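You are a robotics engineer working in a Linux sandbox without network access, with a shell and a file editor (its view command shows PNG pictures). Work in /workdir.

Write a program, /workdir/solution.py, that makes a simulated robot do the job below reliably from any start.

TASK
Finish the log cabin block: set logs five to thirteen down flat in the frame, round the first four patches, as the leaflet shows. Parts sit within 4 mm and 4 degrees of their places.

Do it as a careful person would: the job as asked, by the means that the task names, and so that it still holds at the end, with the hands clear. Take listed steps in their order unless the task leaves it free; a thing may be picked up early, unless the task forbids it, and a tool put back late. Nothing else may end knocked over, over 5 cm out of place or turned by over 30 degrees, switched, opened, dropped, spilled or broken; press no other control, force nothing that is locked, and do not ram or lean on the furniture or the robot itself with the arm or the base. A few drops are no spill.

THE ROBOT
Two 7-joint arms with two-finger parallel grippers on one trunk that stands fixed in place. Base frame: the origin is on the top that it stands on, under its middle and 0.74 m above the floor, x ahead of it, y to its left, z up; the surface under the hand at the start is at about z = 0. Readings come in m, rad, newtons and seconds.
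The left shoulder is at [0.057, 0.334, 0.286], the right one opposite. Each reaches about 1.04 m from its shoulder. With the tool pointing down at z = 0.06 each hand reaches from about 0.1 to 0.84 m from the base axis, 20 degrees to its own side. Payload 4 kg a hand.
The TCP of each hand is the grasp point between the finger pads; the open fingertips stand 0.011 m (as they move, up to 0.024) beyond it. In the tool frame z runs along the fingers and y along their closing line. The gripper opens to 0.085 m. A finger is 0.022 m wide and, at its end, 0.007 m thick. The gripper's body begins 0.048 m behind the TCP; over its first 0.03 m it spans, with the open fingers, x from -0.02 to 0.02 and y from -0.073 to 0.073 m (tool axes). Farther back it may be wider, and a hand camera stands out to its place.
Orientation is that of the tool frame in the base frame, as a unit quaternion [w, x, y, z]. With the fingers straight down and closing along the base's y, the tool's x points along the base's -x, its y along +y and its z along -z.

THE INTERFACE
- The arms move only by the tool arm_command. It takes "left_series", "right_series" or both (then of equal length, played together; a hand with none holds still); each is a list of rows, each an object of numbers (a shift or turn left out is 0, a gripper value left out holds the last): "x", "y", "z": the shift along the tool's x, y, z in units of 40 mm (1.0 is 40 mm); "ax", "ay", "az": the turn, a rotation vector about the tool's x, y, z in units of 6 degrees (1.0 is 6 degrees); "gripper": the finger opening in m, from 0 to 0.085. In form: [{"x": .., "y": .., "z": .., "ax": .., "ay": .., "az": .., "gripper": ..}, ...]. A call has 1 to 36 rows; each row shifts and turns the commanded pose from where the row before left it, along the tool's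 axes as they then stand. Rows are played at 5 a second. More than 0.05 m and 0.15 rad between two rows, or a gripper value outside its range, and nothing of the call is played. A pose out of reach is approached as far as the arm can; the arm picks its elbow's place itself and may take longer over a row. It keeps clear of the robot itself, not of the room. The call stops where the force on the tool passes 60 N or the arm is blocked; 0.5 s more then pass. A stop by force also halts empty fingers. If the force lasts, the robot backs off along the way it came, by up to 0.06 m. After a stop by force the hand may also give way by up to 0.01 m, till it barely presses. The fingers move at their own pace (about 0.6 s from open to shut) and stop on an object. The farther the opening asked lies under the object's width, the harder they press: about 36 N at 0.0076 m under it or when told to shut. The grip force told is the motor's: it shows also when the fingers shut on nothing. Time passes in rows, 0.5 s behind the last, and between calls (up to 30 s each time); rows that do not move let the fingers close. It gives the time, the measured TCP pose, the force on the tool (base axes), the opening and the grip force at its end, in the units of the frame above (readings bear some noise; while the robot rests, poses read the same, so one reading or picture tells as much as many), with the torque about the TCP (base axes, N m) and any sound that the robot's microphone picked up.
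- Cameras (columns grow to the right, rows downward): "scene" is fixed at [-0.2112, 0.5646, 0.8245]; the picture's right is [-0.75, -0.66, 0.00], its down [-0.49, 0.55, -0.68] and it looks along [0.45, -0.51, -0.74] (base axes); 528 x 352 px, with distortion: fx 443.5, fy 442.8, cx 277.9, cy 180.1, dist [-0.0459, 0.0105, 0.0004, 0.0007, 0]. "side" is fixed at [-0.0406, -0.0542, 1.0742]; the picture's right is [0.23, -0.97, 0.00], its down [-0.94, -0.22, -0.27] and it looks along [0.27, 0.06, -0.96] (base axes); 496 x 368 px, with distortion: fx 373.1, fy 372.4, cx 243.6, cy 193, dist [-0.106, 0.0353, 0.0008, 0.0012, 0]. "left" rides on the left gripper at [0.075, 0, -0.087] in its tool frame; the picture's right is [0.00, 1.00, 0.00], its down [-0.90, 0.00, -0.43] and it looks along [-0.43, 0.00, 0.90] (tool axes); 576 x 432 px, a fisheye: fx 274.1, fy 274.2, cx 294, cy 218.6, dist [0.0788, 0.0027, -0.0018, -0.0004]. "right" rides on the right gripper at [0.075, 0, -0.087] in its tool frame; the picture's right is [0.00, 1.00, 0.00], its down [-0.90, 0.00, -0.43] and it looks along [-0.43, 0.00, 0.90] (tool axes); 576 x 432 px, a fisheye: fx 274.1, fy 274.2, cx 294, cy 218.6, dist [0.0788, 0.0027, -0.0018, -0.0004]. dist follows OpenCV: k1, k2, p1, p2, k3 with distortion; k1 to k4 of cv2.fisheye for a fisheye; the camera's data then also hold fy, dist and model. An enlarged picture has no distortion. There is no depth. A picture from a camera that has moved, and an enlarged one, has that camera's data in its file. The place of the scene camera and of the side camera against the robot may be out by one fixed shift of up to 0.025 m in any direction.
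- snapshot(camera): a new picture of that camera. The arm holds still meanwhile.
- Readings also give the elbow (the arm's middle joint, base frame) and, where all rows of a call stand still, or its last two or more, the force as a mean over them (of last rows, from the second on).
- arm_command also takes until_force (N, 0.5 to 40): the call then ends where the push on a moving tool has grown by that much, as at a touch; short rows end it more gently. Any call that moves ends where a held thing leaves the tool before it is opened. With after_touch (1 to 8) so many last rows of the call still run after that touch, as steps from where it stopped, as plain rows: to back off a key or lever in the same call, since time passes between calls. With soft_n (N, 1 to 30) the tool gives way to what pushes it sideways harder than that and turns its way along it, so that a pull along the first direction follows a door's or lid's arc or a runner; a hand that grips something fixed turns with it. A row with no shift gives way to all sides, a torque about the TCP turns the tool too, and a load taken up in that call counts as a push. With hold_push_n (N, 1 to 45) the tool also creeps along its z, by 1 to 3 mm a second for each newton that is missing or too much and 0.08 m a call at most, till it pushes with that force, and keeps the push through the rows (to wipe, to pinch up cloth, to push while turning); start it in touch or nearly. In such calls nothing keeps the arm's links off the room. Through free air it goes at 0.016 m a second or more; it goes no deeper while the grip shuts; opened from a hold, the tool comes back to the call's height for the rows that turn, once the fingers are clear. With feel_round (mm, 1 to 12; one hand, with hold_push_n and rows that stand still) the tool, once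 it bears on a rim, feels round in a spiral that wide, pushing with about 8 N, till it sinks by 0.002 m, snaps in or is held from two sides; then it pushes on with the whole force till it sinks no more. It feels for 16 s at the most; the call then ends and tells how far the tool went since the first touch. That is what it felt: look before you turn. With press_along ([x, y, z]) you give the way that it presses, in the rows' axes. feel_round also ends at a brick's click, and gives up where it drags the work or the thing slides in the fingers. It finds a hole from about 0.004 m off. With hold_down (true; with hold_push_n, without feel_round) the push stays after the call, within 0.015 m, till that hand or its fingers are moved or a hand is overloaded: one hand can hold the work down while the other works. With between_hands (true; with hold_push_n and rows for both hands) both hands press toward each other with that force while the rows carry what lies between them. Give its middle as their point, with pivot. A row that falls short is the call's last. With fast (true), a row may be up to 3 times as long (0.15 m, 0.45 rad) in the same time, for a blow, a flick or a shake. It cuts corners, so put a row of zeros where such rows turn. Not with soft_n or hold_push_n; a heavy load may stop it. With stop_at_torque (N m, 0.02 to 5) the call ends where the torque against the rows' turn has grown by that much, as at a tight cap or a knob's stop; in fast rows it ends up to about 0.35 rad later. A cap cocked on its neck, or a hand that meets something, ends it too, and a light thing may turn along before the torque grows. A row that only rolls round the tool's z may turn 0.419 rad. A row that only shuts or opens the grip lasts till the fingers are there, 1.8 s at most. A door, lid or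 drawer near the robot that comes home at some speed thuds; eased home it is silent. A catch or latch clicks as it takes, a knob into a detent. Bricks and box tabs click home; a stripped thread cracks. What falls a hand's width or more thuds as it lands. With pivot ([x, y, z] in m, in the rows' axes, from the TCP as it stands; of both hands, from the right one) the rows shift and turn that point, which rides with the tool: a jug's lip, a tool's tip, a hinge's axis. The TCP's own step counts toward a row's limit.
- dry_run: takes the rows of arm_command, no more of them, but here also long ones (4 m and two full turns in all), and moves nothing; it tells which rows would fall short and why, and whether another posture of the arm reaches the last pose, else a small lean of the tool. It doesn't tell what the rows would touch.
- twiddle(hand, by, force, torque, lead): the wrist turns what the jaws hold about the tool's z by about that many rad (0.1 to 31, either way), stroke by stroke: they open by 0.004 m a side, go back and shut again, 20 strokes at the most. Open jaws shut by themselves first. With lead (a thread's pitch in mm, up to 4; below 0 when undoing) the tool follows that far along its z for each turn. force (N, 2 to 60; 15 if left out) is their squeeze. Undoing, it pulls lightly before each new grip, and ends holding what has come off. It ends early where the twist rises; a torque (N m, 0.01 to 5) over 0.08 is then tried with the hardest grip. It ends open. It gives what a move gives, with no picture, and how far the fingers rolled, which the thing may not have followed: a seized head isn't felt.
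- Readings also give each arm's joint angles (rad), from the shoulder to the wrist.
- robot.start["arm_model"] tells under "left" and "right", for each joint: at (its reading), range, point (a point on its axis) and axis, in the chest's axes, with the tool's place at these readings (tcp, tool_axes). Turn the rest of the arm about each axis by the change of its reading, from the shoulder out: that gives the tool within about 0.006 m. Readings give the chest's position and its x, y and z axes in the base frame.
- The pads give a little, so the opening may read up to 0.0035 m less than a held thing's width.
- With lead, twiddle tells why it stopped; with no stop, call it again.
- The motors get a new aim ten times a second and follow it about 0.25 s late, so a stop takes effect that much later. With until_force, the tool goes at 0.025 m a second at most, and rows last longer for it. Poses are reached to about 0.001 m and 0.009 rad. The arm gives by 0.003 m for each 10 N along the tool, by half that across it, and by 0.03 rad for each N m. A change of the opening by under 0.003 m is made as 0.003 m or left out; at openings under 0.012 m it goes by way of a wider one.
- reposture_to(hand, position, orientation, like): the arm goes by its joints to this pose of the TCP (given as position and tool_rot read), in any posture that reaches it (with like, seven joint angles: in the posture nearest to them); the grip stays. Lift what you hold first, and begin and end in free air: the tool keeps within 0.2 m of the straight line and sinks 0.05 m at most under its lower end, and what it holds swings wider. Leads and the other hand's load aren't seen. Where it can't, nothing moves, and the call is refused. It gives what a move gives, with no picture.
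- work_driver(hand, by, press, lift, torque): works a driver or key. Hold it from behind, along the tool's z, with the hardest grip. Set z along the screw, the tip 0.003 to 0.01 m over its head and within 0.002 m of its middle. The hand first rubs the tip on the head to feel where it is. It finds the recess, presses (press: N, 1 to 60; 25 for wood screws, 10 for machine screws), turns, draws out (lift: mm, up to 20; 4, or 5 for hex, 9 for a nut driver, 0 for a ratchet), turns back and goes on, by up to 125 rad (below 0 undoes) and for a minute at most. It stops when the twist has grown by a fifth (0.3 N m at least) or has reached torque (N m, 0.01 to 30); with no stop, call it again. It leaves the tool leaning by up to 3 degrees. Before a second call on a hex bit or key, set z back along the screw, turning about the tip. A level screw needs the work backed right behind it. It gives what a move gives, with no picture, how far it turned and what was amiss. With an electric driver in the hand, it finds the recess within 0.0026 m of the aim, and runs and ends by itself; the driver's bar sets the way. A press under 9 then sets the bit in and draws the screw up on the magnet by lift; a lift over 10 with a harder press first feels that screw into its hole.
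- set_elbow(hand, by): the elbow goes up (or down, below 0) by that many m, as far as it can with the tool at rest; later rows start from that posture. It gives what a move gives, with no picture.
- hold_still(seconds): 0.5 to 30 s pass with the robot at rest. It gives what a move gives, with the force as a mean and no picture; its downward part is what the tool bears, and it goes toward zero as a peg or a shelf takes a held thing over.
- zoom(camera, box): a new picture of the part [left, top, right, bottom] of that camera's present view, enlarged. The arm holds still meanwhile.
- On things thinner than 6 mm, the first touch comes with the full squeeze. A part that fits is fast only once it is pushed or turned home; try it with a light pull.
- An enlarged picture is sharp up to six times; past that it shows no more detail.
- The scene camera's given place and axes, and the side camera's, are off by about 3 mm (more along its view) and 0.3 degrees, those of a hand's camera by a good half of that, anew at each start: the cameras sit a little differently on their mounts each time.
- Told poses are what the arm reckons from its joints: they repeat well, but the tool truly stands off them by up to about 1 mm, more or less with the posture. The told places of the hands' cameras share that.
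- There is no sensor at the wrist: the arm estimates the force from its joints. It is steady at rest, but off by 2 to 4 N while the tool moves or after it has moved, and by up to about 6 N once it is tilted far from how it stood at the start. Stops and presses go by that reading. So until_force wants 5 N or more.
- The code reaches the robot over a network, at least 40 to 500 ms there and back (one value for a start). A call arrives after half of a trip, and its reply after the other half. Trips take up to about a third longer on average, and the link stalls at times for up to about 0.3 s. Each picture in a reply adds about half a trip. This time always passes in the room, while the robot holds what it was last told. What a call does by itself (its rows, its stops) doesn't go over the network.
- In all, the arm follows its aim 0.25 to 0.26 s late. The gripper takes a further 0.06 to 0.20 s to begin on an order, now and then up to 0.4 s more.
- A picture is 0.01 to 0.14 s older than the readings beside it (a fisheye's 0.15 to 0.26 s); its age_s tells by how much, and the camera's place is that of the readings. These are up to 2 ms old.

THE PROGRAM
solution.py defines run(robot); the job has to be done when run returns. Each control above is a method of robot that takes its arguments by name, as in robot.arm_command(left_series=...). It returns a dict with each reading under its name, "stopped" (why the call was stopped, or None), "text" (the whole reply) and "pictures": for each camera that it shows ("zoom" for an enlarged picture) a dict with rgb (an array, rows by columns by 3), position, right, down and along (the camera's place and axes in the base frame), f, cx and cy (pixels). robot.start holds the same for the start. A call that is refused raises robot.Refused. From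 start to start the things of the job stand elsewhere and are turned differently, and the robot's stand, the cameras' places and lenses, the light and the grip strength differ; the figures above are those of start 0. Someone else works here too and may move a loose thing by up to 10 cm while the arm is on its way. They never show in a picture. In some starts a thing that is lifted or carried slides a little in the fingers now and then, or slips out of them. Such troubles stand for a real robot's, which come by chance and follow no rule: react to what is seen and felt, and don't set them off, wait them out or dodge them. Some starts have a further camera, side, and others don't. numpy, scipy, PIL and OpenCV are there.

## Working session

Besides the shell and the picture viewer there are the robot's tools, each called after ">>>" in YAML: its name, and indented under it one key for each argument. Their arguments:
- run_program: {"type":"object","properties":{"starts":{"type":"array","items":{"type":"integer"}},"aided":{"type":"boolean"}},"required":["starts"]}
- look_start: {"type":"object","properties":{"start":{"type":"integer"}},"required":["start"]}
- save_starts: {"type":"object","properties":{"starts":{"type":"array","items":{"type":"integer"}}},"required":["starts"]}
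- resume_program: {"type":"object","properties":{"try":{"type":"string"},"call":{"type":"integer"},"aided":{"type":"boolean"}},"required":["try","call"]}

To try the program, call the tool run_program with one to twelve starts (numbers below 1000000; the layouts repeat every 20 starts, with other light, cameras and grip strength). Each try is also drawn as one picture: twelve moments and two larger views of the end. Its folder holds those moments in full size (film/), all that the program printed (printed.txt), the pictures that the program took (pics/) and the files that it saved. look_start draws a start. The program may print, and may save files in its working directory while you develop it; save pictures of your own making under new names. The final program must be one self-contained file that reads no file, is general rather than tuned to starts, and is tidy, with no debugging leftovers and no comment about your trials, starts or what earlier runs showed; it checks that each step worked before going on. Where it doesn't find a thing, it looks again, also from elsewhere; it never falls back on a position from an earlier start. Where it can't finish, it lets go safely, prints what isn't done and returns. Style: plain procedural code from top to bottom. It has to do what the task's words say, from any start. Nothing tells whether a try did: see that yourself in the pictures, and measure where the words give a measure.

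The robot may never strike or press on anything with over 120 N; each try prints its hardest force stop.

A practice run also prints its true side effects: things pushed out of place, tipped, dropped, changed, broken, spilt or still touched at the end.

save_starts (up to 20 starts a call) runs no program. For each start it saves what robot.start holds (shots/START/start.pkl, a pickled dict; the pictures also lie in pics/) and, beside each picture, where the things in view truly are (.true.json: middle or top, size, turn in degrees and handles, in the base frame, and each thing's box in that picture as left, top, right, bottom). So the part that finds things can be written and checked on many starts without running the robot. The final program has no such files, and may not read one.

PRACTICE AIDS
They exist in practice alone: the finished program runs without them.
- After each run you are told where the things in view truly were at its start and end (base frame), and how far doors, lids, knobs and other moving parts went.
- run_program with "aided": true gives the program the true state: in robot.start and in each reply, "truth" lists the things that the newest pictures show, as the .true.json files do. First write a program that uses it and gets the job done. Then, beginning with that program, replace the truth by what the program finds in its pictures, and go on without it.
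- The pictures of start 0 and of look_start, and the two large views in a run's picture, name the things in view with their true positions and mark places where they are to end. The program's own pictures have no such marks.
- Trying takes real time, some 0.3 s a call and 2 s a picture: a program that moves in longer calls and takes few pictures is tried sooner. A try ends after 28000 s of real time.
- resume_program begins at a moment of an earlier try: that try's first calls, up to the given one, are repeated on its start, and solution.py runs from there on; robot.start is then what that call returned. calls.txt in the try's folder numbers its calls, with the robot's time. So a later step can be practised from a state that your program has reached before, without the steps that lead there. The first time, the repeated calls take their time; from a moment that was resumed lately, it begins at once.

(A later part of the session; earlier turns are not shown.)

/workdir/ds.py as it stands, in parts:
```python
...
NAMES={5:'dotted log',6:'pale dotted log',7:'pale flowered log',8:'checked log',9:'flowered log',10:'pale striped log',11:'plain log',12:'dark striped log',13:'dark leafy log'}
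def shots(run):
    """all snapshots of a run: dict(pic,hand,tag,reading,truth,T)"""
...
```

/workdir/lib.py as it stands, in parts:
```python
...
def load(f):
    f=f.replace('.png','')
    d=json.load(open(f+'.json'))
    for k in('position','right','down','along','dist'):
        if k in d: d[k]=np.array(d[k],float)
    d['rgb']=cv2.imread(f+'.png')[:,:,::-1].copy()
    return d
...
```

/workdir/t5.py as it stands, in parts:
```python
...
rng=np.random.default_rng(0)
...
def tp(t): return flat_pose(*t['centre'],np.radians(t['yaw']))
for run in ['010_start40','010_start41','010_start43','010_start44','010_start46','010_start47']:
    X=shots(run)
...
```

```bash
cd /workdir && cat src/d_move.py src/x_aided1.py
```

```text
# ---------------------------------------------------------------- moving

def other_hand(hand):
    return "left" if hand == "right" else "right"


def measured_tool(job, hand):
    w, x, y, z = job["reading"][hand + "_tool_rot"]
    pose = shift(*job["reading"][hand + "_position"])
    pose[:3, :3] = Rotation.from_quat([x, y, z, w]).as_matrix()
    return pose


def rows_through(start, path, step):
    """The rows that take the tool through a path in straight pieces."""
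    rows, pose = [], start
    for goal in path:
        travel, rotation = goal[:3, 3] - pose[:3, 3], rotation_vector(inv(pose) @ goal)
        count = int(max(norm(travel) / step, norm(rotation) / 0.12)) + 1
        for _ in range(count):
            numbers = np.r_[pose[:3, :3].T @ travel / 0.04, rotation / np.radians(6)] / count
            rows.append(dict(zip(("x", "y", "z", "ax", "ay", "az"), numbers.tolist())))
            pose = shift(*travel / count) @ pose @ turn(*rotation / count)
    return rows


def move(job, hand, path, step=0.025, **options):
    """Moves the tool through a path; tells whether it arrived."""
    rows = rows_through(job["aim"][hand], path, step)
    for first in range(0, len(rows), 36):
        job["reading"] = job["robot"].arm_command(**{hand + "_series": rows[first:first + 36]}, **options)
        if job["reading"]["stopped"] or "out of reach" in job["reading"]["text"]:
            break
    tool = measured_tool(job, hand)
    arrived = not job["reading"]["stopped"] and norm(tool[:3, 3] - path[-1][:3, 3]) < 0.004
    job["aim"][hand] = path[-1] if arrived else tool
    return arrived


def set_opening(job, hand, opening):
    job["reading"] = job["robot"].arm_command(**{hand + "_series": [{"gripper": opening}]})


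def holds_log(job, hand):
    return abs(job["reading"][hand + "_width"] - WIDTH) < 0.004 and job["reading"][hand + "_grasp_force"] > 8


def reposture(job, hand, tool):
    """Goes by the joints into the elbow-up posture at a tool pose; tells whether it arrived."""
    x, y, z, w = Rotation.from_matrix(tool[:3, :3]).as_quat()
    like = np.clip(joints_for(hand, tool), -3.04, 3.04)
    try:
        job["reading"] = job["robot"].reposture_to(
            hand=hand, position=tool[:3, 3].tolist(), orientation=[w, x, y, z], like=like.tolist())
    except job["robot"].Refused:
        return False
    arrived = not job["reading"]["stopped"] and norm(measured_tool(job, hand)[:3, 3] - tool[:3, 3]) < 0.004
    job["aim"][hand] = tool if arrived else measured_tool(job, hand)
    return arrived


def poses_above(job, hand, tool):
    """The clear poses straight above a tool pose, the highest first."""
    column = [at_height(tool, z) for z in (0.3, 0.25, 0.2, 0.16, 0.13) if z > tool[2, 3]] + [tool]
    return [pose for index, pose in enumerate(column) if path_clearance(job, hand, column[index:]) > 0]


def rise(job, hand):
    """Lifts the hand straight up out of the things on the table."""
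    tool = job["aim"][hand]
    clear = poses_above(job, hand, tool)
    goal = clear[0] if clear else at_height(tool, max(tool[2, 3], 0.15))
    if goal[2, 3] > tool[2, 3] + 0.005:
        move(job, hand, [goal], step=0.035)


def go_to(job, hand, tool):
    """Brings the empty hand to a tool pose from above; tells whether it arrived."""
    rise(job, hand)
    for above in poses_above(job, hand, tool):
        if reposture(job, hand, above):
            return above is tool or move(job, hand, [tool], step=0.035)
    return False


def park(job, hand):
    """Takes the hand high over its own half of the table, from where its camera sees all of it."""
    side = SIDES[hand]
    tool = hand_down(0.34, 0.3 * side, 0.5, side * np.pi / 2)
    if norm(job["aim"][hand] - tool) < 0.01:
        return True
    rise(job, hand)
    parked = reposture(job, hand, tool)
    set_opening(job, hand, 0.085)
    return parked

import pickle, time, traceback
CAMERA_MOUNT=np.array([[0,-0.9014,-0.4329,0.075],[1,0,0,0],[0,-0.4329,0.9014,-0.087],[0,0,0,1]])
NAMES={5:'dotted log',6:'pale dotted log',7:'pale flowered log',8:'checked log',9:'flowered log',10:'pale striped log',11:'plain log',12:'dark striped log',13:'dark leafy log'}
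class Rec:
    def __init__(s,robot): s.r=robot; s.start=robot.start; s.Refused=robot.Refused; s.log=[]; s.T={}; s.tag=''; s.note(robot.start)
    def note(s,r):
        for t in r.get('truth') or []: s.T[t['name']]=t
    def __getattr__(s,name):
        def f(**kw):
            try: r=getattr(s.r,name)(**kw)
            except s.r.Refused as ex:
                s.log.append(dict(call=name,tag=s.tag,kw=kw,refused=str(ex))); raise
            s.note(r); s.log.append(dict(call=name,tag=s.tag,kw=kw,reply={k:v for k,v in r.items() if k!='pictures'})); return r
        return f
def tp(t): return flat_pose(*t['centre'],np.radians(t['yaw']))
def see(job):
    T=job['robot'].T; lf=T['log cabin leaflet']
    job['frame']=at_height(tp(T['block frame']),0)
    job['logs']={n:tp(T[k]) for n,k in NAMES.items() if n not in job['laid'] and k in T}
    job['leaflet']=at_height(tp(lf),0)@turn(z=np.pi/2)@shift(-0.0965)
    job['walls']=(lf['centre'][0]+0.11,T['teal log tray']['centre'][1]-0.27)
def snap(job,hand,tag):
    R=job['robot']; R.tag=tag
    job['reading']=R.hold_still(seconds=0.5); R.snapshot(camera=hand); see(job)
def same_way(old,new):
    return new if abs(wrap(yaw_of(new)-yaw_of(old)))<np.pi/2 else new@turn(z=np.pi)
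def lay(job,n,barred):
    R=job['robot']
    log=job['logs'][n]
    tl=R.T[NAMES[n]]['tilt']
    if min(tl,180-tl)>4:
        print(n,'lies tilted',R.T[NAMES[n]]['centre'],tl)
        for h in sorted(SIDES,key=lambda h:norm(log[:2,3]-SHOULDERS[h][:2])):
            ts=[t for t in(hand_down(*log[:2,3],0.14,yaw_of(log)+k*np.pi/2) for k in range(4)) if path_clearance(job,h,[t])>0.01][:3]
            if ts:
                job['hand']=h
                for t in ts:
                    if reposture(job,h,at_height(t,0.2)) and move(job,h,[t]): snap(job,h,f'{n} odd')
                break
        job['laid'].append(n); return
    plan=plan_transfer(job,n,log,place_of(job['frame'],n),barred)
    if plan is None: raise Trouble('no plan')
    hand,grip=plan['hand'],plan['grip']; job['hand']=hand
    R.log.append(dict(call='plan',tag=f'{n}',plan=plan))
    R.tag=f'{n} approach'
    set_opening(job,hand,OPEN)
    if not go_to(job,hand,shift(z=0.08)@log@grip):
        barred.append((hand,log@grip)); raise Trouble('approach failed')
    snap(job,hand,f'{n} hover')
    new=same_way(log,job['logs'][n])
    if norm(new-log)>0.03: raise Trouble('moved')
    log=new
    move(job,hand,[shift(z=0.02)@log@grip]); snap(job,hand,f'{n} pregrip')
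    new=same_way(log,job['logs'][n])
    if norm(new-log)>0.01: raise Trouble('moved late')
    R.tag=f'{n} descend'
    if not move(job,hand,[log@grip],step=0.005,until_force=8):
        barred.append((hand,log@grip)); raise Trouble('descend stopped')
    set_opening(job,hand,SHUT_ON_LOG)
    if not holds_log(job,hand): raise Trouble('no grip')
    R.tag=f'{n} lift'
    if not move(job,hand,[at_height(log,CARRY_Z)@grip],step=0.012): raise Trouble('lift stopped')
    snap(job,hand,f'{n} lifted')
    goal=place_of(job['frame'],n)
    path,room=carry_path(job,hand,n,grip,job['aim'][hand],at_height(goal,CARRY_Z)@turn(z=plan['end_for_end'])@grip)
    R.tag=f'{n} carry'
    for part in(path[1:7],path[7:]):
        if not move(job,hand,part): raise Trouble('carry stopped')
        if abs(job['reading'][hand+'_joint angles'][2])>0.35: job['reading']=R.set_elbow(hand=hand,by=0.2)
    snap(job,hand,f'{n} over')
    if not holds_log(job,hand): raise Trouble('lost')
    goal=place_of(job['frame'],n); G=turn(z=plan['end_for_end'])@grip
    R.tag=f'{n} lower'
    if not move(job,hand,[goal@shift(0,0.001,0.024)@G],step=0.012): raise Trouble('lower stopped')
    snap(job,hand,f'{n} entry')
    goal=place_of(job['frame'],n)
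    depth=0.006+0.003*abs(grip[0,2])
    R.tag=f'{n} enter'
    if not move(job,hand,[goal@shift(0,0.0005,GRIP_DEPTH+0.001)@G,goal@shift(0,-0.0003,GRIP_DEPTH+0.001)@G],step=0.003,until_force=8): print('enter stopped',n)
    R.tag=f'{n} release'
    set_opening(job,hand,0.034)
    set_opening(job,hand,OPEN)
    move(job,hand,[shift(z=0.07)@job['aim'][hand]]); snap(job,hand,f'{n} laid')
    d=inv(goal)@same_way(goal,tp(R.T[NAMES[n]]))
    ok=norm(d[:2,3])<0.004 and abs(d[2,3])<0.002
    if not ok or R.T[NAMES[n]]['tilt']%180>1: print(n,'off',(d[:3,3]*1e3).round(1),R.T[NAMES[n]]['tilt'])
    job['laid'].append(n)
def run(robot):
    R=Rec(robot); t0=time.time()
    job=dict(robot=R,reading=robot.start,laid=[],aim={})
    for h in SIDES: job['aim'][h]=measured_tool(job,h)
    try:
        for h,g in SIDES.items():
            if not reposture(job,h,hand_down(0.34,0.3*g,0.5,g*np.pi/2)): print('park failed',h)
        for h in SIDES: snap(job,h,'survey')
        for h,g in SIDES.items():
            R.tag='cal'
            for yaw in(-np.pi/2*g,0,np.pi/2*g):
                t=hand_down(*job['frame'][:2,3],0.19,yaw)
                if joints_for(h,t) is not None and reposture(job,h,t): snap(job,h,'cal')
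            park(job,h)
        for n in LOGS:
            barred=[]
            for attempt in range(4):
                try: lay(job,n,barred)
                except Trouble as ex:
                    print(n,ex,str(job['reading']['stopped'])[30:60])
                    if job.get('hand'):
                        snap(job,job['hand'],f'{n} trouble'); set_opening(job,job['hand'],OPEN)
                R.tag=f'{n} park'
                if job.get('hand'):
                    if not park(job,job['hand']): print('park failed')
                    snap(job,job['hand'],f'{n} survey')
                if n in job['laid']: break
    except Exception: traceback.print_exc()
    pickle.dump(R.log,open('log.pkl','wb')); print('real',round(time.time()-t0),'clock',job['reading']['clock'])
```

```bash
cd /workdir && cat ds.py lib.py geo.py mont.py; nproc; free -g
```

```text
import pickle,glob,json,cv2,numpy as np,os
NAMES={5:'dotted log',6:'pale dotted log',7:'pale flowered log',8:'checked log',9:'flowered log',10:'pale striped log',11:'plain log',12:'dark striped log',13:'dark leafy log'}
def shots(run):
    """all snapshots of a run: dict(pic,hand,tag,reading,truth,T)"""
    L=pickle.load(open(f'runs/{run}/log.pkl','rb'))
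    files=sorted([f for f in glob.glob(f'runs/{run}/pics/*.png') if not os.path.basename(f).startswith('000_')],key=lambda f:int(os.path.basename(f).split('_')[0]))
    out=[];reading=None;T={};plan=None
    for e in L:
        if e['call']=='plan': plan=e['plan']
        if 'reply' not in e: continue
        r=e['reply']
        for t in r.get('truth') or []: T[t['name']]=t
        if 'clock' in r and 'left_position' in r: reading=r
        if e['call']=='snapshot':
            f=files[len(out)]; d=json.load(open(f[:-4]+'.json')); d['rgb']=cv2.imread(f)[:,:,::-1].copy()
            assert e['kw']['camera'] in f
            out.append(dict(pic=d,hand=e['kw']['camera'],tag=e['tag'],reading=reading,T=dict(T),file=f,plan=plan,extra=e.get('extra')))
    return out
import numpy as np, cv2, json, glob
from scipy.spatial.transform import Rotation as Rot
from scipy.ndimage import map_coordinates
np.set_printoptions(precision=4,suppress=True,linewidth=160)
def load(f):
    f=f.replace('.png','')
    d=json.load(open(f+'.json'))
    for k in('position','right','down','along','dist'):
        if k in d: d[k]=np.array(d[k],float)
    d['rgb']=cv2.imread(f+'.png')[:,:,::-1].copy()
    return d
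def project(pic,P,corr=None):
    A=np.array([pic['right'],pic['down'],pic['along']])
    q=(np.asarray(P)-pic['position'])@A.T
    if corr is not None:
        q=(q-corr[:3])@Rot.from_rotvec(corr[3:6]).as_matrix()
    x,y,z=q[...,0],q[...,1],q[...,2]
    m=pic.get('model')
    if m=='fisheye':
        r=np.hypot(x,y)+1e-12; t=np.arctan2(r,z); k=pic['dist']
        d=t*(1+k[0]*t**2+k[1]*t**4+k[2]*t**6+k[3]*t**8)/r
        u,v=x*d,y*d
    else:
        u,v=x/z,y/z
        if m:
            k1,k2,p1,p2,k3=pic['dist']; r2=u*u+v*v; g=1+k1*r2+k2*r2**2+k3*r2**3
            u,v=u*g+2*p1*u*v+p2*(r2+2*u*u), v*g+p1*(r2+2*v*v)+2*p2*u*v
    return np.stack([pic['f']*u+pic['cx'],pic.get('fy',pic['f'])*v+pic['cy']],-1)
def ortho(pic,c,yaw,half,z,res,corr=None):
    g=np.arange(-half,half,res)
    U,V=np.meshgrid(g,-g)
    P=np.stack([c[0]+U*np.cos(yaw)-V*np.sin(yaw),c[1]+U*np.sin(yaw)+V*np.cos(yaw),U*0+z],-1)
    uv=project(pic,P,corr).astype(np.float32)
    return cv2.remap(pic['rgb'],uv[...,0],uv[...,1],cv2.INTER_CUBIC)
from lib import *
from scipy.optimize import least_squares
pics=[load(f) for f in sorted(glob.glob('runs/004_start0/pics/*zoom.png'))[2:]]
pics+=[load('runs/003_start0/pics/010_zoom'),load('runs/003_start0/pics/013_zoom')]
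# params: cx cy yaw zf  a b c(lines) | zr in out | corr6 | floor half
names='cx cy yaw zf l1 l2 l3 zr rin rout zp p1 p2'.split()
x0=np.array([0.314,0.064,np.radians(-88),0.018,0.01905,0.0508,0.08255,0.025,0.1155,0.1315,0.034,0.0187,0.0505,0,0,0,0,0,0])
def segs(x):
    cx,cy,yaw,zf,a,b,c,zr,ri,ro,zp,p1,p2=x[:13]; e=0.11
    L=[((b,-b),(b,b)),((c,-c),(c,c)),((-b,-c),(-b,-b-.004)),((-c,-e),(-c,c)),((c,c),(c,e)),((-e,c),(c,c)),((-c,-c),(c,-c)),((c,-e),(c,-c)),((-c,b),(-b-.004,b)),((a+.01,b),(b,b)),((a+.01,-b),(b,-b))]
    S=[('line',(*p,zf),(*q,zf)) for p,q in L]
    for k in range(4):
        R=np.linalg.matrix_power(np.array([[0,-1],[1,0]]),k)
        S.append(('out',(*(R@[ro,-.11]),zr),(*(R@[ro,.11]),zr)))
        S.append(('in',(*(R@[ri,-.10]),zr),(*(R@[ri,.10]),zr)))
        S.append(('foot',(*(R@[ri,-.10]),zf),(*(R@[ri,.10]),zf)))
    return S
def W(x,p):
    p=np.array(p); c,s=np.cos(x[2]),np.sin(x[2])
    return np.stack([x[0]+c*p[...,0]-s*p[...,1],x[1]+s*p[...,0]+c*p[...,1],p[...,2]],-1)
ts=np.linspace(.1,.9,12)[:,None]
x=x0.copy()
for it,rng in enumerate((7,4,3,3,3)):
    obs=[]
    for i,pic in enumerate(pics):
        g=cv2.GaussianBlur(pic['rgb'].astype(np.float32),(0,0),0.6)
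        for j,(k,a,b) in enumerate(segs(x)):
            if it<2 and k!='line': continue
            P=W(x,np.array(a)*(1-ts)+np.array(b)*ts)
            mid=P.mean(0); outw=mid[:2]-x[:2]; outw/=np.linalg.norm(outw)
            camout=(pic['position'][:2]-mid[:2])@outw>0
            if k=='out' and camout: continue
            if k=='in' and not camout: continue
            if k=='foot' and camout: continue
            uv=project(pic,P,x[13:]); d=np.gradient(uv,axis=0); d/=np.linalg.norm(d,axis=1)[:,None]; n=d[:,::-1]*[1,-1]
            s=np.arange(-rng,rng+.01,.1)
            Q=uv[:,None]+n[:,None]*s[None,:,None]
            prof=np.stack([map_coordinates(g[...,c],[Q[...,1],Q[...,0]],order=3,mode='nearest') for c in range(3)],-1)
            sc=-prof.mean(-1) if k=='line' else np.linalg.norm(np.gradient(prof,axis=1),axis=-1)
            m=sc.argmax(1)
            for q in range(len(ts)):
                if 2<m[q]<len(s)-3 and 5<uv[q].min() and uv[q].max()<570: obs.append((i,j,q,Q[q,m[q]],n[q]))
    def res(x):
        S=segs(x); U={}
        r=[]
        for i,j,q,p,n in obs:
            if (i,j) not in U: U[i,j]=project(pics[i],W(x,np.array(S[j][1])*(1-ts)+np.array(S[j][2])*ts),x[13:])
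            r.append((U[i,j][q]-p)@n)
        return np.r_[r,(x-x0)[:13]*10,(x[13:16])/0.002*.3,x[16:]/0.003*.3]
    sol=least_squares(res,x,loss='soft_l1',f_scale=.3); x=sol.x
    print(len(obs),np.median(abs(sol.fun)),dict(zip(names,(x[:13]*1e3).round(2).tolist())),x[13:]*1e3)
r=sol.fun[:len(obs)];S=segs(x)
for i in range(len(pics)):
    print(i,[(S[j][0][0],round(float(np.median([r[k] for k,o in enumerate(obs) if o[0]==i and o[1]==j])),1)) for j in range(len(S)) if any(o[0]==i and o[1]==j for o in obs)])
ims=[ortho(p,x[:2],x[2],0.14,z,0.0004,x[13:]) for p,z in((pics[0],x[3]),(pics[2],0.034))]
cv2.imwrite('v/a.png',np.hstack(ims)[:,:,::-1]); np.save('geo.npy',x)
import cv2,numpy as np,sys
out,cols,scale=sys.argv[1],int(sys.argv[2]),float(sys.argv[3])
ims=[]
for f in sys.argv[4:]:
    im=cv2.imread(f); im=cv2.resize(im,None,fx=scale,fy=scale,interpolation=cv2.INTER_AREA if scale<1 else cv2.INTER_CUBIC)
    cv2.putText(im,f.split('/')[-1][:-4] if 'shots' not in f else f.split('/')[1],(4,14),0,.5,(0,255,255),1); ims.append(im)
H=max(i.shape[0] for i in ims);W=max(i.shape[1] for i in ims)
ims=[cv2.copyMakeBorder(i,0,H-i.shape[0],0,W-i.shape[1],0) for i in ims]
while len(ims)%cols: ims.append(ims[0]*0)
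cv2.imwrite(out,np.vstack([np.hstack(ims[i:i+cols]) for i in range(0,len(ims),cols)]))
2
               total        used        free      shared  buff/cache   available
Mem:               3           0           3           0           0           3
Swap:              0           0           0
```

```bash
cd /workdir && cat > t6.py <<'E'
import ds,sys,cv2,numpy as np
S=ds.shots(sys.argv[1])
print([(i,s['tag'],s['hand'][0]) for i,s in enumerate(S)][:40])
idx=[int(a) for a in sys.argv[2:]]
ims=[]
for i in idx:
    im=S[i]['pic']['rgb'][:,:,::-1].copy(); cv2.putText(im,f"{i} {S[i]['tag']} {S[i]['hand']}",(4,14),0,.5,(0,255,255),1); ims.append(im)
while len(ims)%3: ims.append(ims[0]*0)
cv2.imwrite('v/a.png',np.vstack([np.hstack(ims[i:i+3]) for i in range(0,len(ims),3)]))
E
python3 t6.py 010_start43 0 1 2 7 8 9 10 11 12
```

```text
[(0, 'survey', 'l'), (1, 'survey', 'r'), (2, 'cal', 'l'), (3, 'cal', 'l'), (4, 'cal', 'l'), (5, 'cal', 'r'), (6, 'cal', 'r'), (7, 'cal', 'r'), (8, '5 hover', 'l'), (9, '5 pregrip', 'l'), (10, '5 lifted', 'l'), (11, '5 over', 'l'), (12, '5 entry', 'l'), (13, '5 laid', 'l'), (14, '5 survey', 'l'), (15, '6 hover', 'l'), (16, '6 pregrip', 'l'), (17, '6 lifted', 'l'), (18, '6 over', 'l'), (19, '6 entry', 'l'), (20, '6 laid', 'l'), (21, '6 survey', 'l'), (22, '7 hover', 'r'), (23, '7 pregrip', 'r'), (24, '7 lifted', 'r'), (25, '7 over', 'r'), (26, '7 entry', 'r'), (27, '7 laid', 'r'), (28, '7 survey', 'r'), (29, '8 hover', 'l'), (30, '8 pregrip', 'l'), (31, '8 lifted', 'l'), (32, '8 over', 'l'), (33, '8 entry', 'l'), (34, '8 laid', 'l'), (35, '8 survey', 'l'), (36, '9 hover', 'l'), (37, '9 pregrip', 'l'), (38, '9 lifted', 'l'), (39, '9 over', 'l')]
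```

View /workdir/v/a.png

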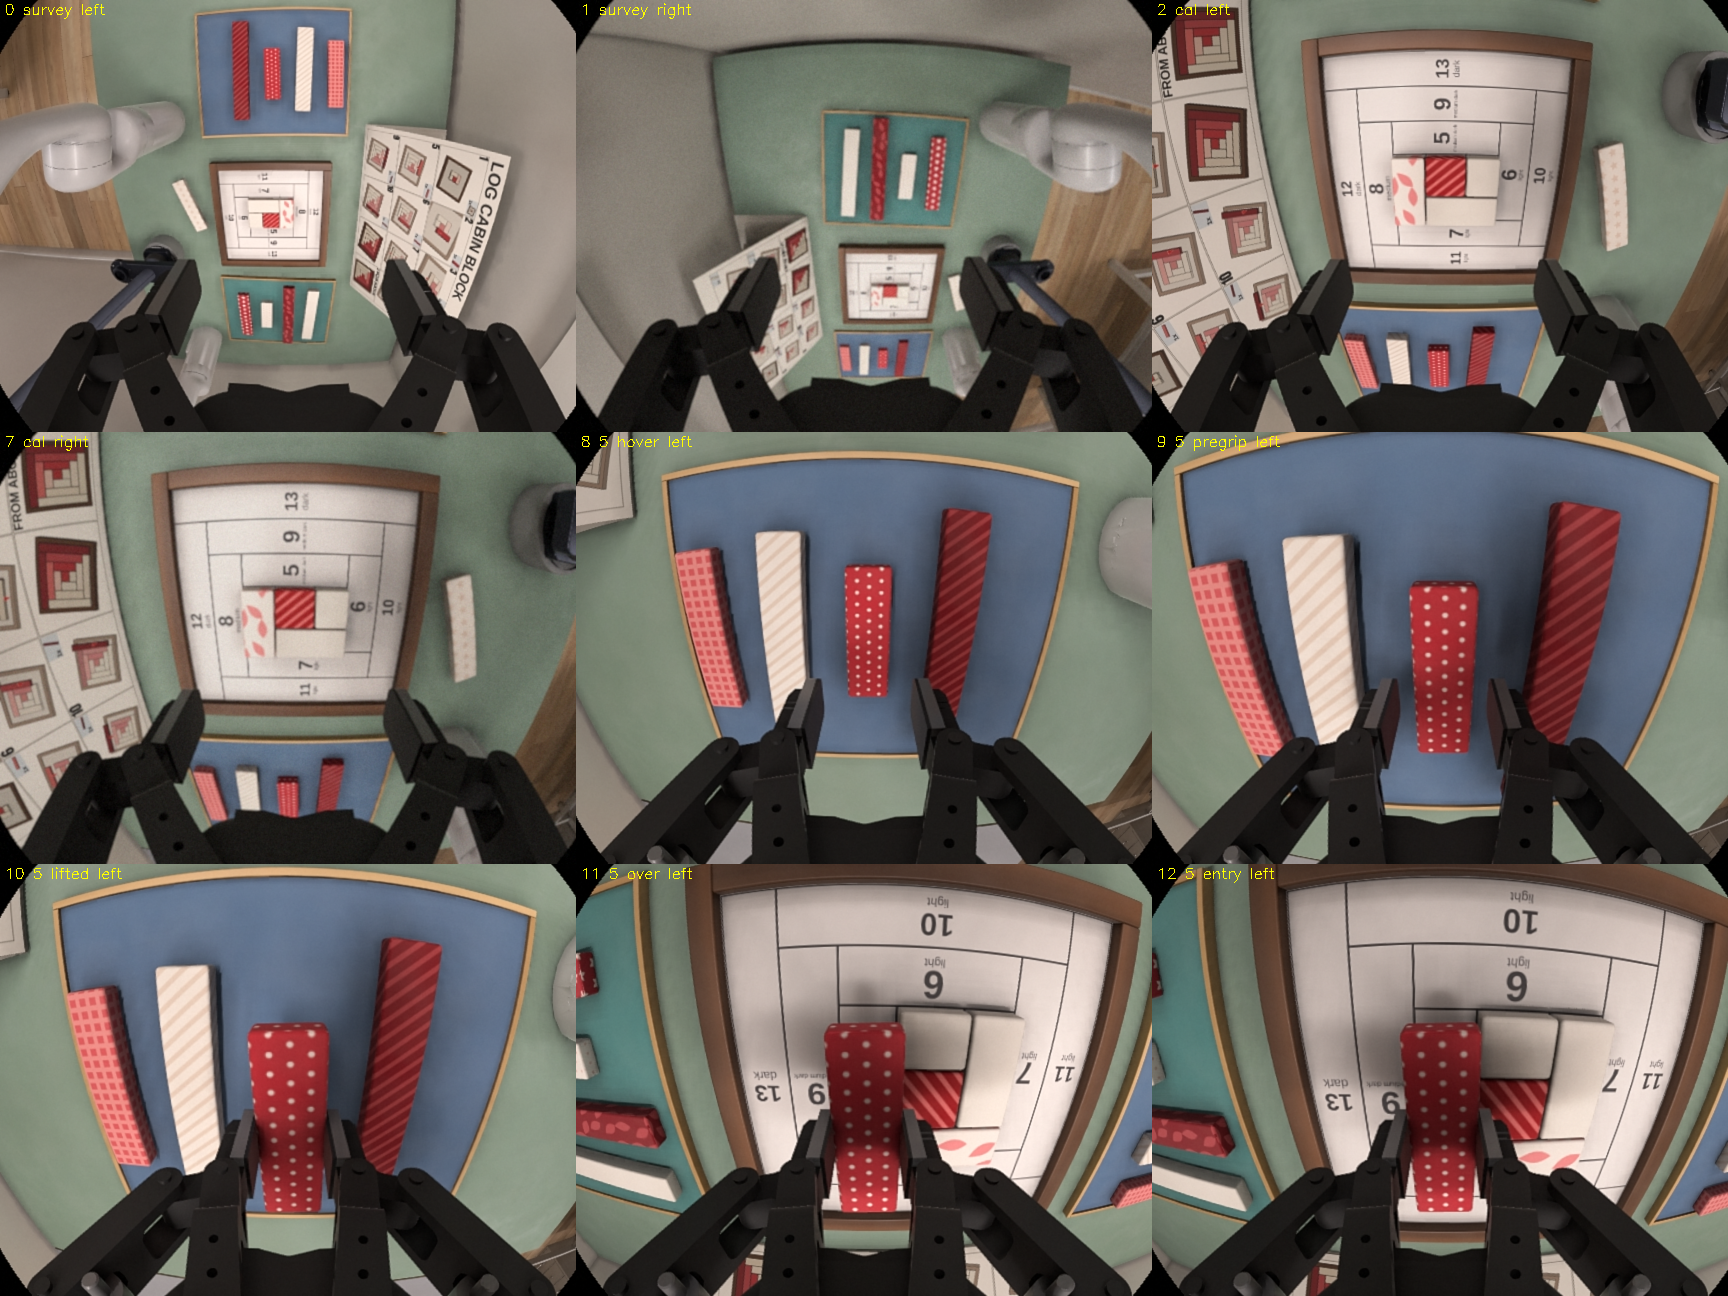

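```bash
cd /workdir && python3 - <<'E'
import ds,cv2,numpy as np
ims=[]
for run,tag in [('010_start43','6 laid'),('010_start44','7 laid'),('010_start47','10 laid'),('010_start46','11 laid'),('010_start44','11 entry'),('010_start47','13 entry')]:
    s=[s for s in ds.shots(run) if s['tag']==tag][-1]
    im=s['pic']['rgb'][:,:,::-1].copy(); cv2.putText(im,f"{run} {tag}",(4,14),0,.5,(0,255,255),1); ims.append(im)
for run in ['009_start40','009_start41','010_start40','010_start41','010_start46']:
    S=ds.shots(run)
    print(run,[(i,s['tag'],s['T'][ds.NAMES[int(s['tag'].split()[0])]]['tilt']) for i,s in enumerate(S) if 'odd' in s['tag'] or 'trouble' in s['tag']])
cv2.imwrite('v/a.png',np.vstack([np.hstack(ims[i:i+3]) for i in range(0,len(ims),3)]))
import json,glob
print(set(t['tilt'] for f in glob.glob('shots/*/pics/*scene.true.json') for t in (lambda d:d if isinstance(d,list) else d['things'])(json.load(open(f))) if 'log' in t['name']))
print(s['T']['plain log'])
E
```

```text
009_start40 [(32, '8 trouble', 163), (36, '8 trouble', 152), (40, '8 trouble', 152), (44, '8 trouble', 151), (77, '13 trouble', 1), (82, '13 trouble', 8), (86, '13 trouble', 8), (90, '13 trouble', 8)]
009_start41 [(18, '6 trouble', 90), (20, '6 trouble', 90), (22, '6 trouble', 90), (24, '6 trouble', 90), (36, '8 trouble', 90), (40, '8 trouble', 90), (44, '8 trouble', 90), (48, '8 trouble', 90), (66, '11 trouble', 0)]
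010_start40 [(17, '6 trouble', 0), (36, '8 trouble', 6), (38, '8 odd', 6), (39, '8 odd', 6), (40, '8 odd', 6), (44, '9 trouble', 0)]
010_start41 [(32, '8 trouble', 0), (36, '8 trouble', 0), (40, '8 trouble', 0), (44, '8 trouble', 0)]
010_start46 [(32, '8 trouble', 0), (71, '13 trouble', 0)]
{0}
{'name': 'plain log', 'centre': [0.293, 0.113, 0.026], 'size': [0.196, 0.031, 0.016], 'yaw': -5.0, 'tilt': 0, 'foot_top_z': [0.018, 0.034]}
```

View /workdir/v/a.png

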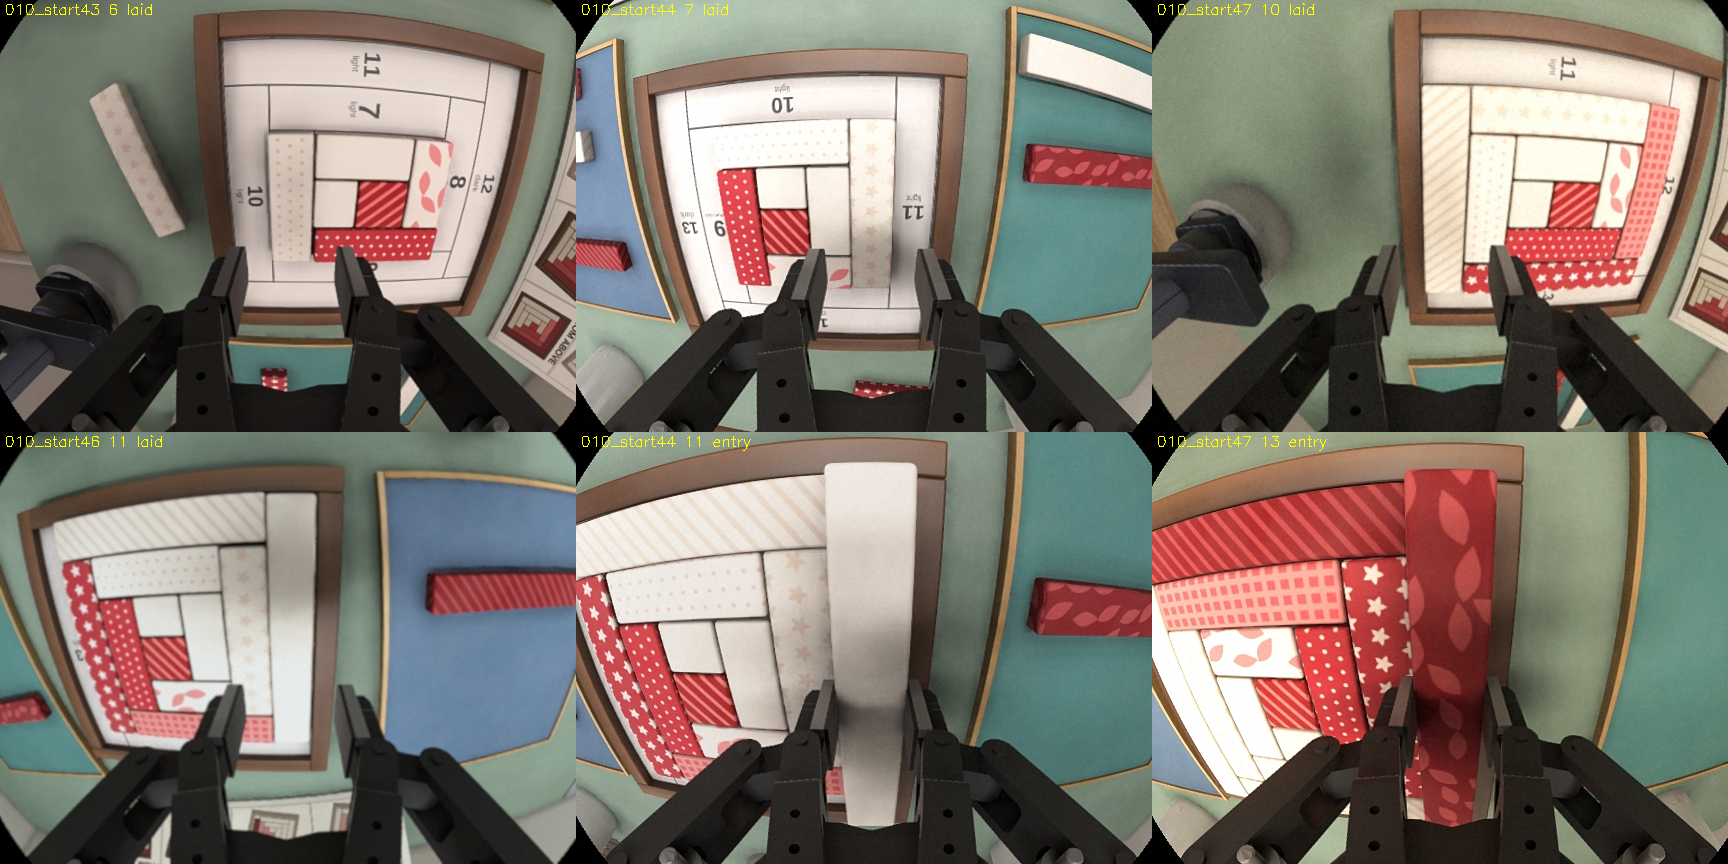

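```bash
cd /workdir && python3 - <<'E'
import ds,cv2,numpy as np
ims=[]
for run,i in [('009_start40',32),('009_start40',36),('009_start40',82),('009_start41',18),('009_start41',36),('010_start40',39)]:
    s=ds.shots(run)[i]
    im=s['pic']['rgb'][:,:,::-1].copy(); cv2.putText(im,f"{run} {s['tag']}",(4,14),0,.5,(0,255,255),1); ims.append(im)
cv2.imwrite('v/a.png',np.vstack([np.hstack(ims[i:i+3]) for i in range(0,len(ims),3)]))
for run in ['010_start46','010_start47']:
  for h in('left',):
    out=[]
    for s in ds.shots(run):
        if s['hand']!=h: continue
        im=cv2.GaussianBlur(s['pic']['rgb'].astype(np.float32),(0,0),1.5)+1
        a=np.log(im[...,0]/im[...,1]);b=np.log(im[...,2]/im[...,1])
        m=(a<-0.03)&(a>-0.25)&(b<-0.06)&(b>-0.25)&(im[...,1]>70)
        if m.sum()>2000: out.append(f"{s['tag'][:6]}:{np.median(a[m])*100:.0f},{np.median(b[m])*100:.0f},{np.median(im[...,1][m]):.0f}")
    print(run,h,' '.join(out))
E
```

```text
010_start46 left survey:-9,-17,170 cal:-10,-17,147 cal:-9,-17,157 cal:-10,-17,147 5 hove:-9,-17,160 5 preg:-9,-17,154 5 lift:-9,-17,142 5 over:-10,-18,129 5 entr:-10,-18,143 5 laid:-10,-18,139 5 surv:-9,-17,152 6 hove:-10,-18,137 6 preg:-10,-18,130 6 lift:-10,-18,125 6 over:-10,-18,137 6 entr:-10,-18,125 6 laid:-10,-18,138 6 surv:-9,-17,153 7 hove:-10,-17,141 7 preg:-10,-18,140 7 lift:-10,-18,130 7 over:-9,-18,135 7 entr:-9,-18,146 7 laid:-9,-18,135 7 surv:-9,-17,147 8 hove:-9,-18,139 8 preg:-10,-19,133 8 lift:-9,-19,144 8 trou:-9,-18,139 8 surv:-9,-17,148 8 hove:-9,-18,144 8 preg:-9,-18,141 8 lift:-9,-18,145 8 over:-9,-17,163 8 entr:-9,-17,150 8 laid:-9,-17,144 8 surv:-9,-17,146 9 hove:-10,-18,143 9 preg:-10,-17,137 9 lift:-10,-18,137 9 over:-11,-17,134 9 entr:-11,-17,136 9 laid:-10,-17,131 9 surv:-9,-17,154 10 hov:-9,-17,142 10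 pre:-9,-17,153 10 lif:-9,-17,147 10 ove:-10,-18,144 10 ent:-10,-18,140 10 lai:-10,-18,132 10 sur:-9,-17,136
010_start47 left survey:-8,-18,145 cal:-8,-19,148 cal:-7,-19,144 cal:-8,-19,140 5 hove:-8,-19,142 5 preg:-8,-19,139 5 lift:-8,-19,153 5 over:-7,-19,145 5 entr:-7,-18,151 5 laid:-7,-19,140 5 surv:-8,-18,158 6 hove:-8,-20,125 6 preg:-8,-20,120 6 lift:-8,-20,127 6 over:-8,-19,149 6 entr:-8,-19,145 6 laid:-8,-19,149 6 surv:-8,-18,157 8 hove:-8,-19,133 8 preg:-8,-20,119 8 lift:-8,-19,132 8 over:-7,-20,133 8 entr:-7,-20,144 8 laid:-7,-19,139 8 surv:-8,-18,165 9 hove:-8,-20,96 9 preg:-8,-20,84 9 lift:-8,-20,93 9 over:-8,-19,145 9 entr:-8,-19,145 9 laid:-7,-19,137 9 surv:-8,-18,145 10 hov:-8,-18,160 10 pre:-8,-19,156 10 lif:-8,-19,157 10 ove:-8,-19,134 10 ent:-8,-19,140 10 lai:-8,-19,145 10 sur:-8,-18,152
```

View /workdir/v/a.png

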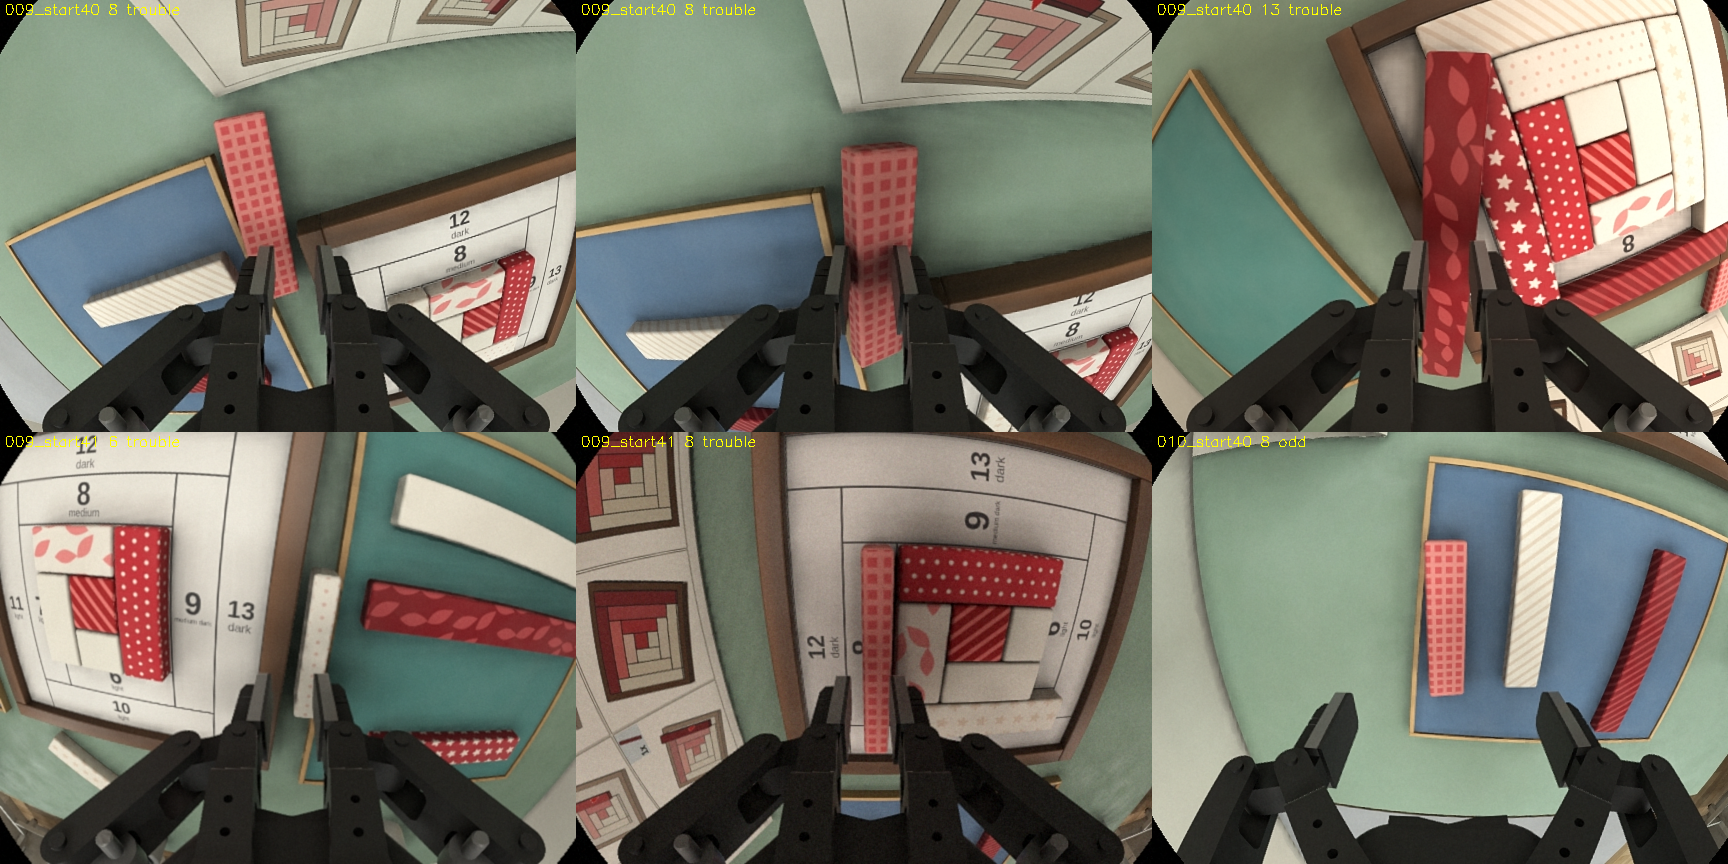

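```bash
cd /workdir && cat t5.py | head -50; python3 -c "
import ds
s=ds.shots('010_start43')[0]
for k,t in s['T'].items(): print(t)
print({k:v for k,v in s['pic'].items() if k!='rgb'})"
```

```text
from ds import *
from lib import project
exec(open('src/a_head.py').read())
import matplotlib; matplotlib.use('Agg'); import matplotlib.pyplot as plt
rng=np.random.default_rng(0)
S={}
def tp(t): return flat_pose(*t['centre'],np.radians(t['yaw']))
for run in ['010_start40','010_start41','010_start43','010_start44','010_start46','010_start47']:
    X=shots(run)
    for h in SIDES:
        s0=[s for s in X if s['hand']==h][0]
        def samp(s,P):
            p=dict(s['pic']); 
            for k in('position','right','down','along','dist'): p[k]=np.array(p[k])
            uv=project(p,P); ok=(uv[:,0]>60)&(uv[:,0]<516)&(uv[:,1]>3)&(uv[:,1]<235)
            im=cv2.GaussianBlur(p['rgb'].astype(np.float32),(0,0),1.0)
            return im[uv[ok,1].round().astype(int),uv[ok,0].round().astype(int)]
        im=cv2.GaussianBlur(s0['pic']['rgb'].astype(np.float32),(0,0),1.5)[:240].reshape(-1,3)+4
        f=lambda c:np.c_[np.log(c[:,0]/c[:,1]),np.log(c[:,2]/c[:,1]),np.log(c[:,1])]
        F=f(im); H,ea,eb=np.histogram2d(F[:,0],F[:,1],60,[[-.4,.2],[-.45,.15]]); H=cv2.GaussianBlur(H,(0,0),1.5)
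        # greenest mode
        A,B=np.meshgrid(ea[:-1]+.005,eb[:-1]+.005,indexing='ij'); i=np.unravel_index(H.argmax(),H.shape)
        P=np.c_[rng.uniform(0.1,0.6,4000),rng.uniform(-.5,.5,4000),np.zeros(4000)]
        G=f(samp(s0,P)+4); 
        g=G[(G[:,0]<-0.03)&(G[:,1]<-0.03)&(G[:,0]>-0.33)]; ref=np.median(g,0)
        w=G[G[:,2]>np.percentile(G[:,2],90)]
        print(run,h,'table',ref.round(2),'white',np.median(w,0).round(2),'mode',A[i].round(2),B[i].round(2))
        for s in X:
            if s['hand']!=h or not(s['tag'].endswith('hover') or s['tag'] in('cal','survey')): continue
            T=s['T']; add=lambda k,P:S.setdefault(k,[]).append(f(samp(s,P)+4)-ref)
            u=rng.uniform(-1,1,(60,2))
            for n,k in NAMES.items():
                if k in T and T[k]['centre'][2]<0.02 and T[k]['tilt']==0: add(LOGS[n][0]+(' pink' if n==8 else ''),transform(tp(T[k]),np.c_[u*(half_size(n)[:2]-.008),np.full(60,.008)])[:20])
            Fr=at_height(tp(T['block frame']),0)
            if s['tag']=='cal':
              for q in range(4):
                add('rim',transform(Fr@turn(z=q*np.pi/2),np.c_[.1233+u[:,0]*.003,u[:,1]*.11,np.full(60,.026)]))
                add('floor',transform(Fr@turn(z=q*np.pi/2),np.c_[.098+u[:,0]*.007,.04+u[:,1]*.015,np.full(60,.018)]))
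            for k in('blue log tray','teal log tray'):
              if k in T:
                Tr=at_height(tp(T[k]),0)
                add(k,transform(Tr,np.c_[u[:,0]*.003+.118,u[:,1]*.14,np.full(60,.008)])[:20])
                if s['tag'].endswith('hover'): add('orange',transform(Tr,np.c_[np.sign(u[:,0])*.127,u[:,1]*.14,np.full(60,.011)]))
fig,ax=plt.subplots(1,2,figsize=(16,8))
for k,v in S.items():
    v=np.vstack(v); print(k,len(v),np.percentile(v,[10,50,90],axis=0).T.round(2).tolist()); v=v[rng.permutation(len(v))[:1200]]
    ax[0].plot(v[:,0],v[:,1],'.',ms=2,label=k); ax[1].plot(v[:,0],v[:,2],'.',ms=2)
ax[0].legend(markerscale=6); ax[0].grid(); ax[1].grid(); plt.tight_layout(); plt.savefig('v/a.png',dpi=90)
{'name': 'block frame', 'centre': [0.289, 0.105, 0.017], 'size': [0.263, 0.263, 0.034], 'yaw': -90.0, 'tilt': 0, 'foot_top_z': [0.0, 0.034]}
{'name': 'pale flowered log', 'centre': [0.095, 0.133, 0.008], 'size': [0.133, 0.031, 0.016], 'yaw': 109.0, 'tilt': 0, 'foot_top_z': [0.0, 0.016]}
{'name': 'dark striped log', 'centre': [0.237, 0.424, 0.016], 'size': [0.196, 0.031, 0.016], 'yaw': -91.0, 'tilt': 0, 'foot_top_z': [0.008, 0.024]}
{'name': 'dotted log', 'centre': [0.299, 0.416, 0.016], 'size': [0.101, 0.031, 0.016], 'yaw': -89.0, 'tilt': 0, 'foot_top_z': [0.008, 0.024]}
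{'name': 'pale striped log', 'centre': [0.361, 0.424, 0.016], 'size': [0.164, 0.031, 0.016], 'yaw': -92.0, 'tilt': 0, 'foot_top_z': [0.008, 0.024]}
{'name': 'checked log', 'centre': [0.423, 0.416, 0.016], 'size': [0.133, 0.031, 0.016], 'yaw': -89.0, 'tilt': 0, 'foot_top_z': [0.008, 0.024]}
{'name': 'flowered log', 'centre': [0.199, -0.209, 0.016], 'size': [0.164, 0.031, 0.016], 'yaw': -91.0, 'tilt': 0, 'foot_top_z': [0.008, 0.024]}
{'name': 'pale dotted log', 'centre': [0.262, -0.204, 0.016], 'size': [0.101, 0.031, 0.016], 'yaw': -93.0, 'tilt': 0, 'foot_top_z': [0.008, 0.024]}
{'name': 'dark leafy log', 'centre': [0.323, -0.214, 0.016], 'size': [0.228, 0.031, 0.016], 'yaw': -92.0, 'tilt': 0, 'foot_top_z': [0.008, 0.024]}
{'name': 'plain log', 'centre': [0.385, -0.209, 0.016], 'size': [0.196, 0.031, 0.016], 'yaw': -94.0, 'tilt': 0, 'foot_top_z': [0.008, 0.024]}
{'name': 'log cabin leaflet', 'centre': [0.588, 0.106, 0.133], 'size': [0.42, 0.193, 0.265], 'yaw': -90.0, 'tilt': 0, 'foot_top_z': [0.0, 0.265]}
{'name': 'teal log tray', 'centre': [0.292, -0.209, 0.006], 'size': [0.26, 0.31, 0.011], 'yaw': -92.0, 'tilt': 0, 'foot_top_z': [0.0, 0.011]}
{'position': [0.3406, 0.3751, 0.5866], 'right': [1.0, -0.0006, -0.0007], 'down': [-0.0002, -0.902, 0.4318], 'along': [-0.001, -0.4318, -0.902], 'f': 274.1, 'cx': 294.0, 'cy': 218.6, 'fy': 274.2, 'dist': [0.0788, 0.0027, -0.0018, -0.0004], 'model': 'fisheye', 'age_s': 0.187}
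```

```bash
cd /workdir && python3 - <<'E'
s=open('t5.py').read()
s=s.replace("import matplotlib; matplotlib.use('Agg'); import matplotlib.pyplot as plt\n","")
s=s[:s.index("fig,ax=")]
s=s.replace("        print(run,h,'table'","        0 and print(run,h,'table'")
s+='''
im=np.full((800,1600,3),255,np.uint8)
cols=[(0,0,255),(0,160,0),(255,0,0),(0,0,0),(200,0,200),(0,180,220),(200,200,0),(120,120,120)]
for j,(k,v) in enumerate(S.items()):
    v=np.vstack(v); v=v[rng.permutation(len(v))[:2000]]
    for a,b,l in v:
        x=int((a+.4)*450)
        cv2.circle(im,(x,int(400-b*900)),1,cols[j],-1); cv2.circle(im,(800+x,int(300-l*300)),1,cols[j],-1)
    cv2.putText(im,k,(600,20+20*j),0,.6,cols[j],1)
for a in np.arange(-.4,1.3,.2):
    for o in(0,800): x=o+int((a+.4)*450); cv2.line(im,(x,0),(x,800),(220,220,220)); cv2.putText(im,f'{a:.1f}',(x,795),0,.4,0)
for b in np.arange(-.4,.45,.1): y=int(400-b*900); cv2.line(im,(0,y),(780,y),(220,220,220)); cv2.putText(im,f'{b:.1f}',(0,y),0,.4,0)
for l in np.arange(-1.6,1,.2): y=int(300-l*300); cv2.line(im,(800,y),(1600,y),(220,220,220)); cv2.putText(im,f'{l:.1f}',(800,y),0,.4,0)
cv2.imwrite('v/a.png',im)
'''
open('t5.py','w').write(s)
E
python3 t5.py
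```

```text
(no output)
```

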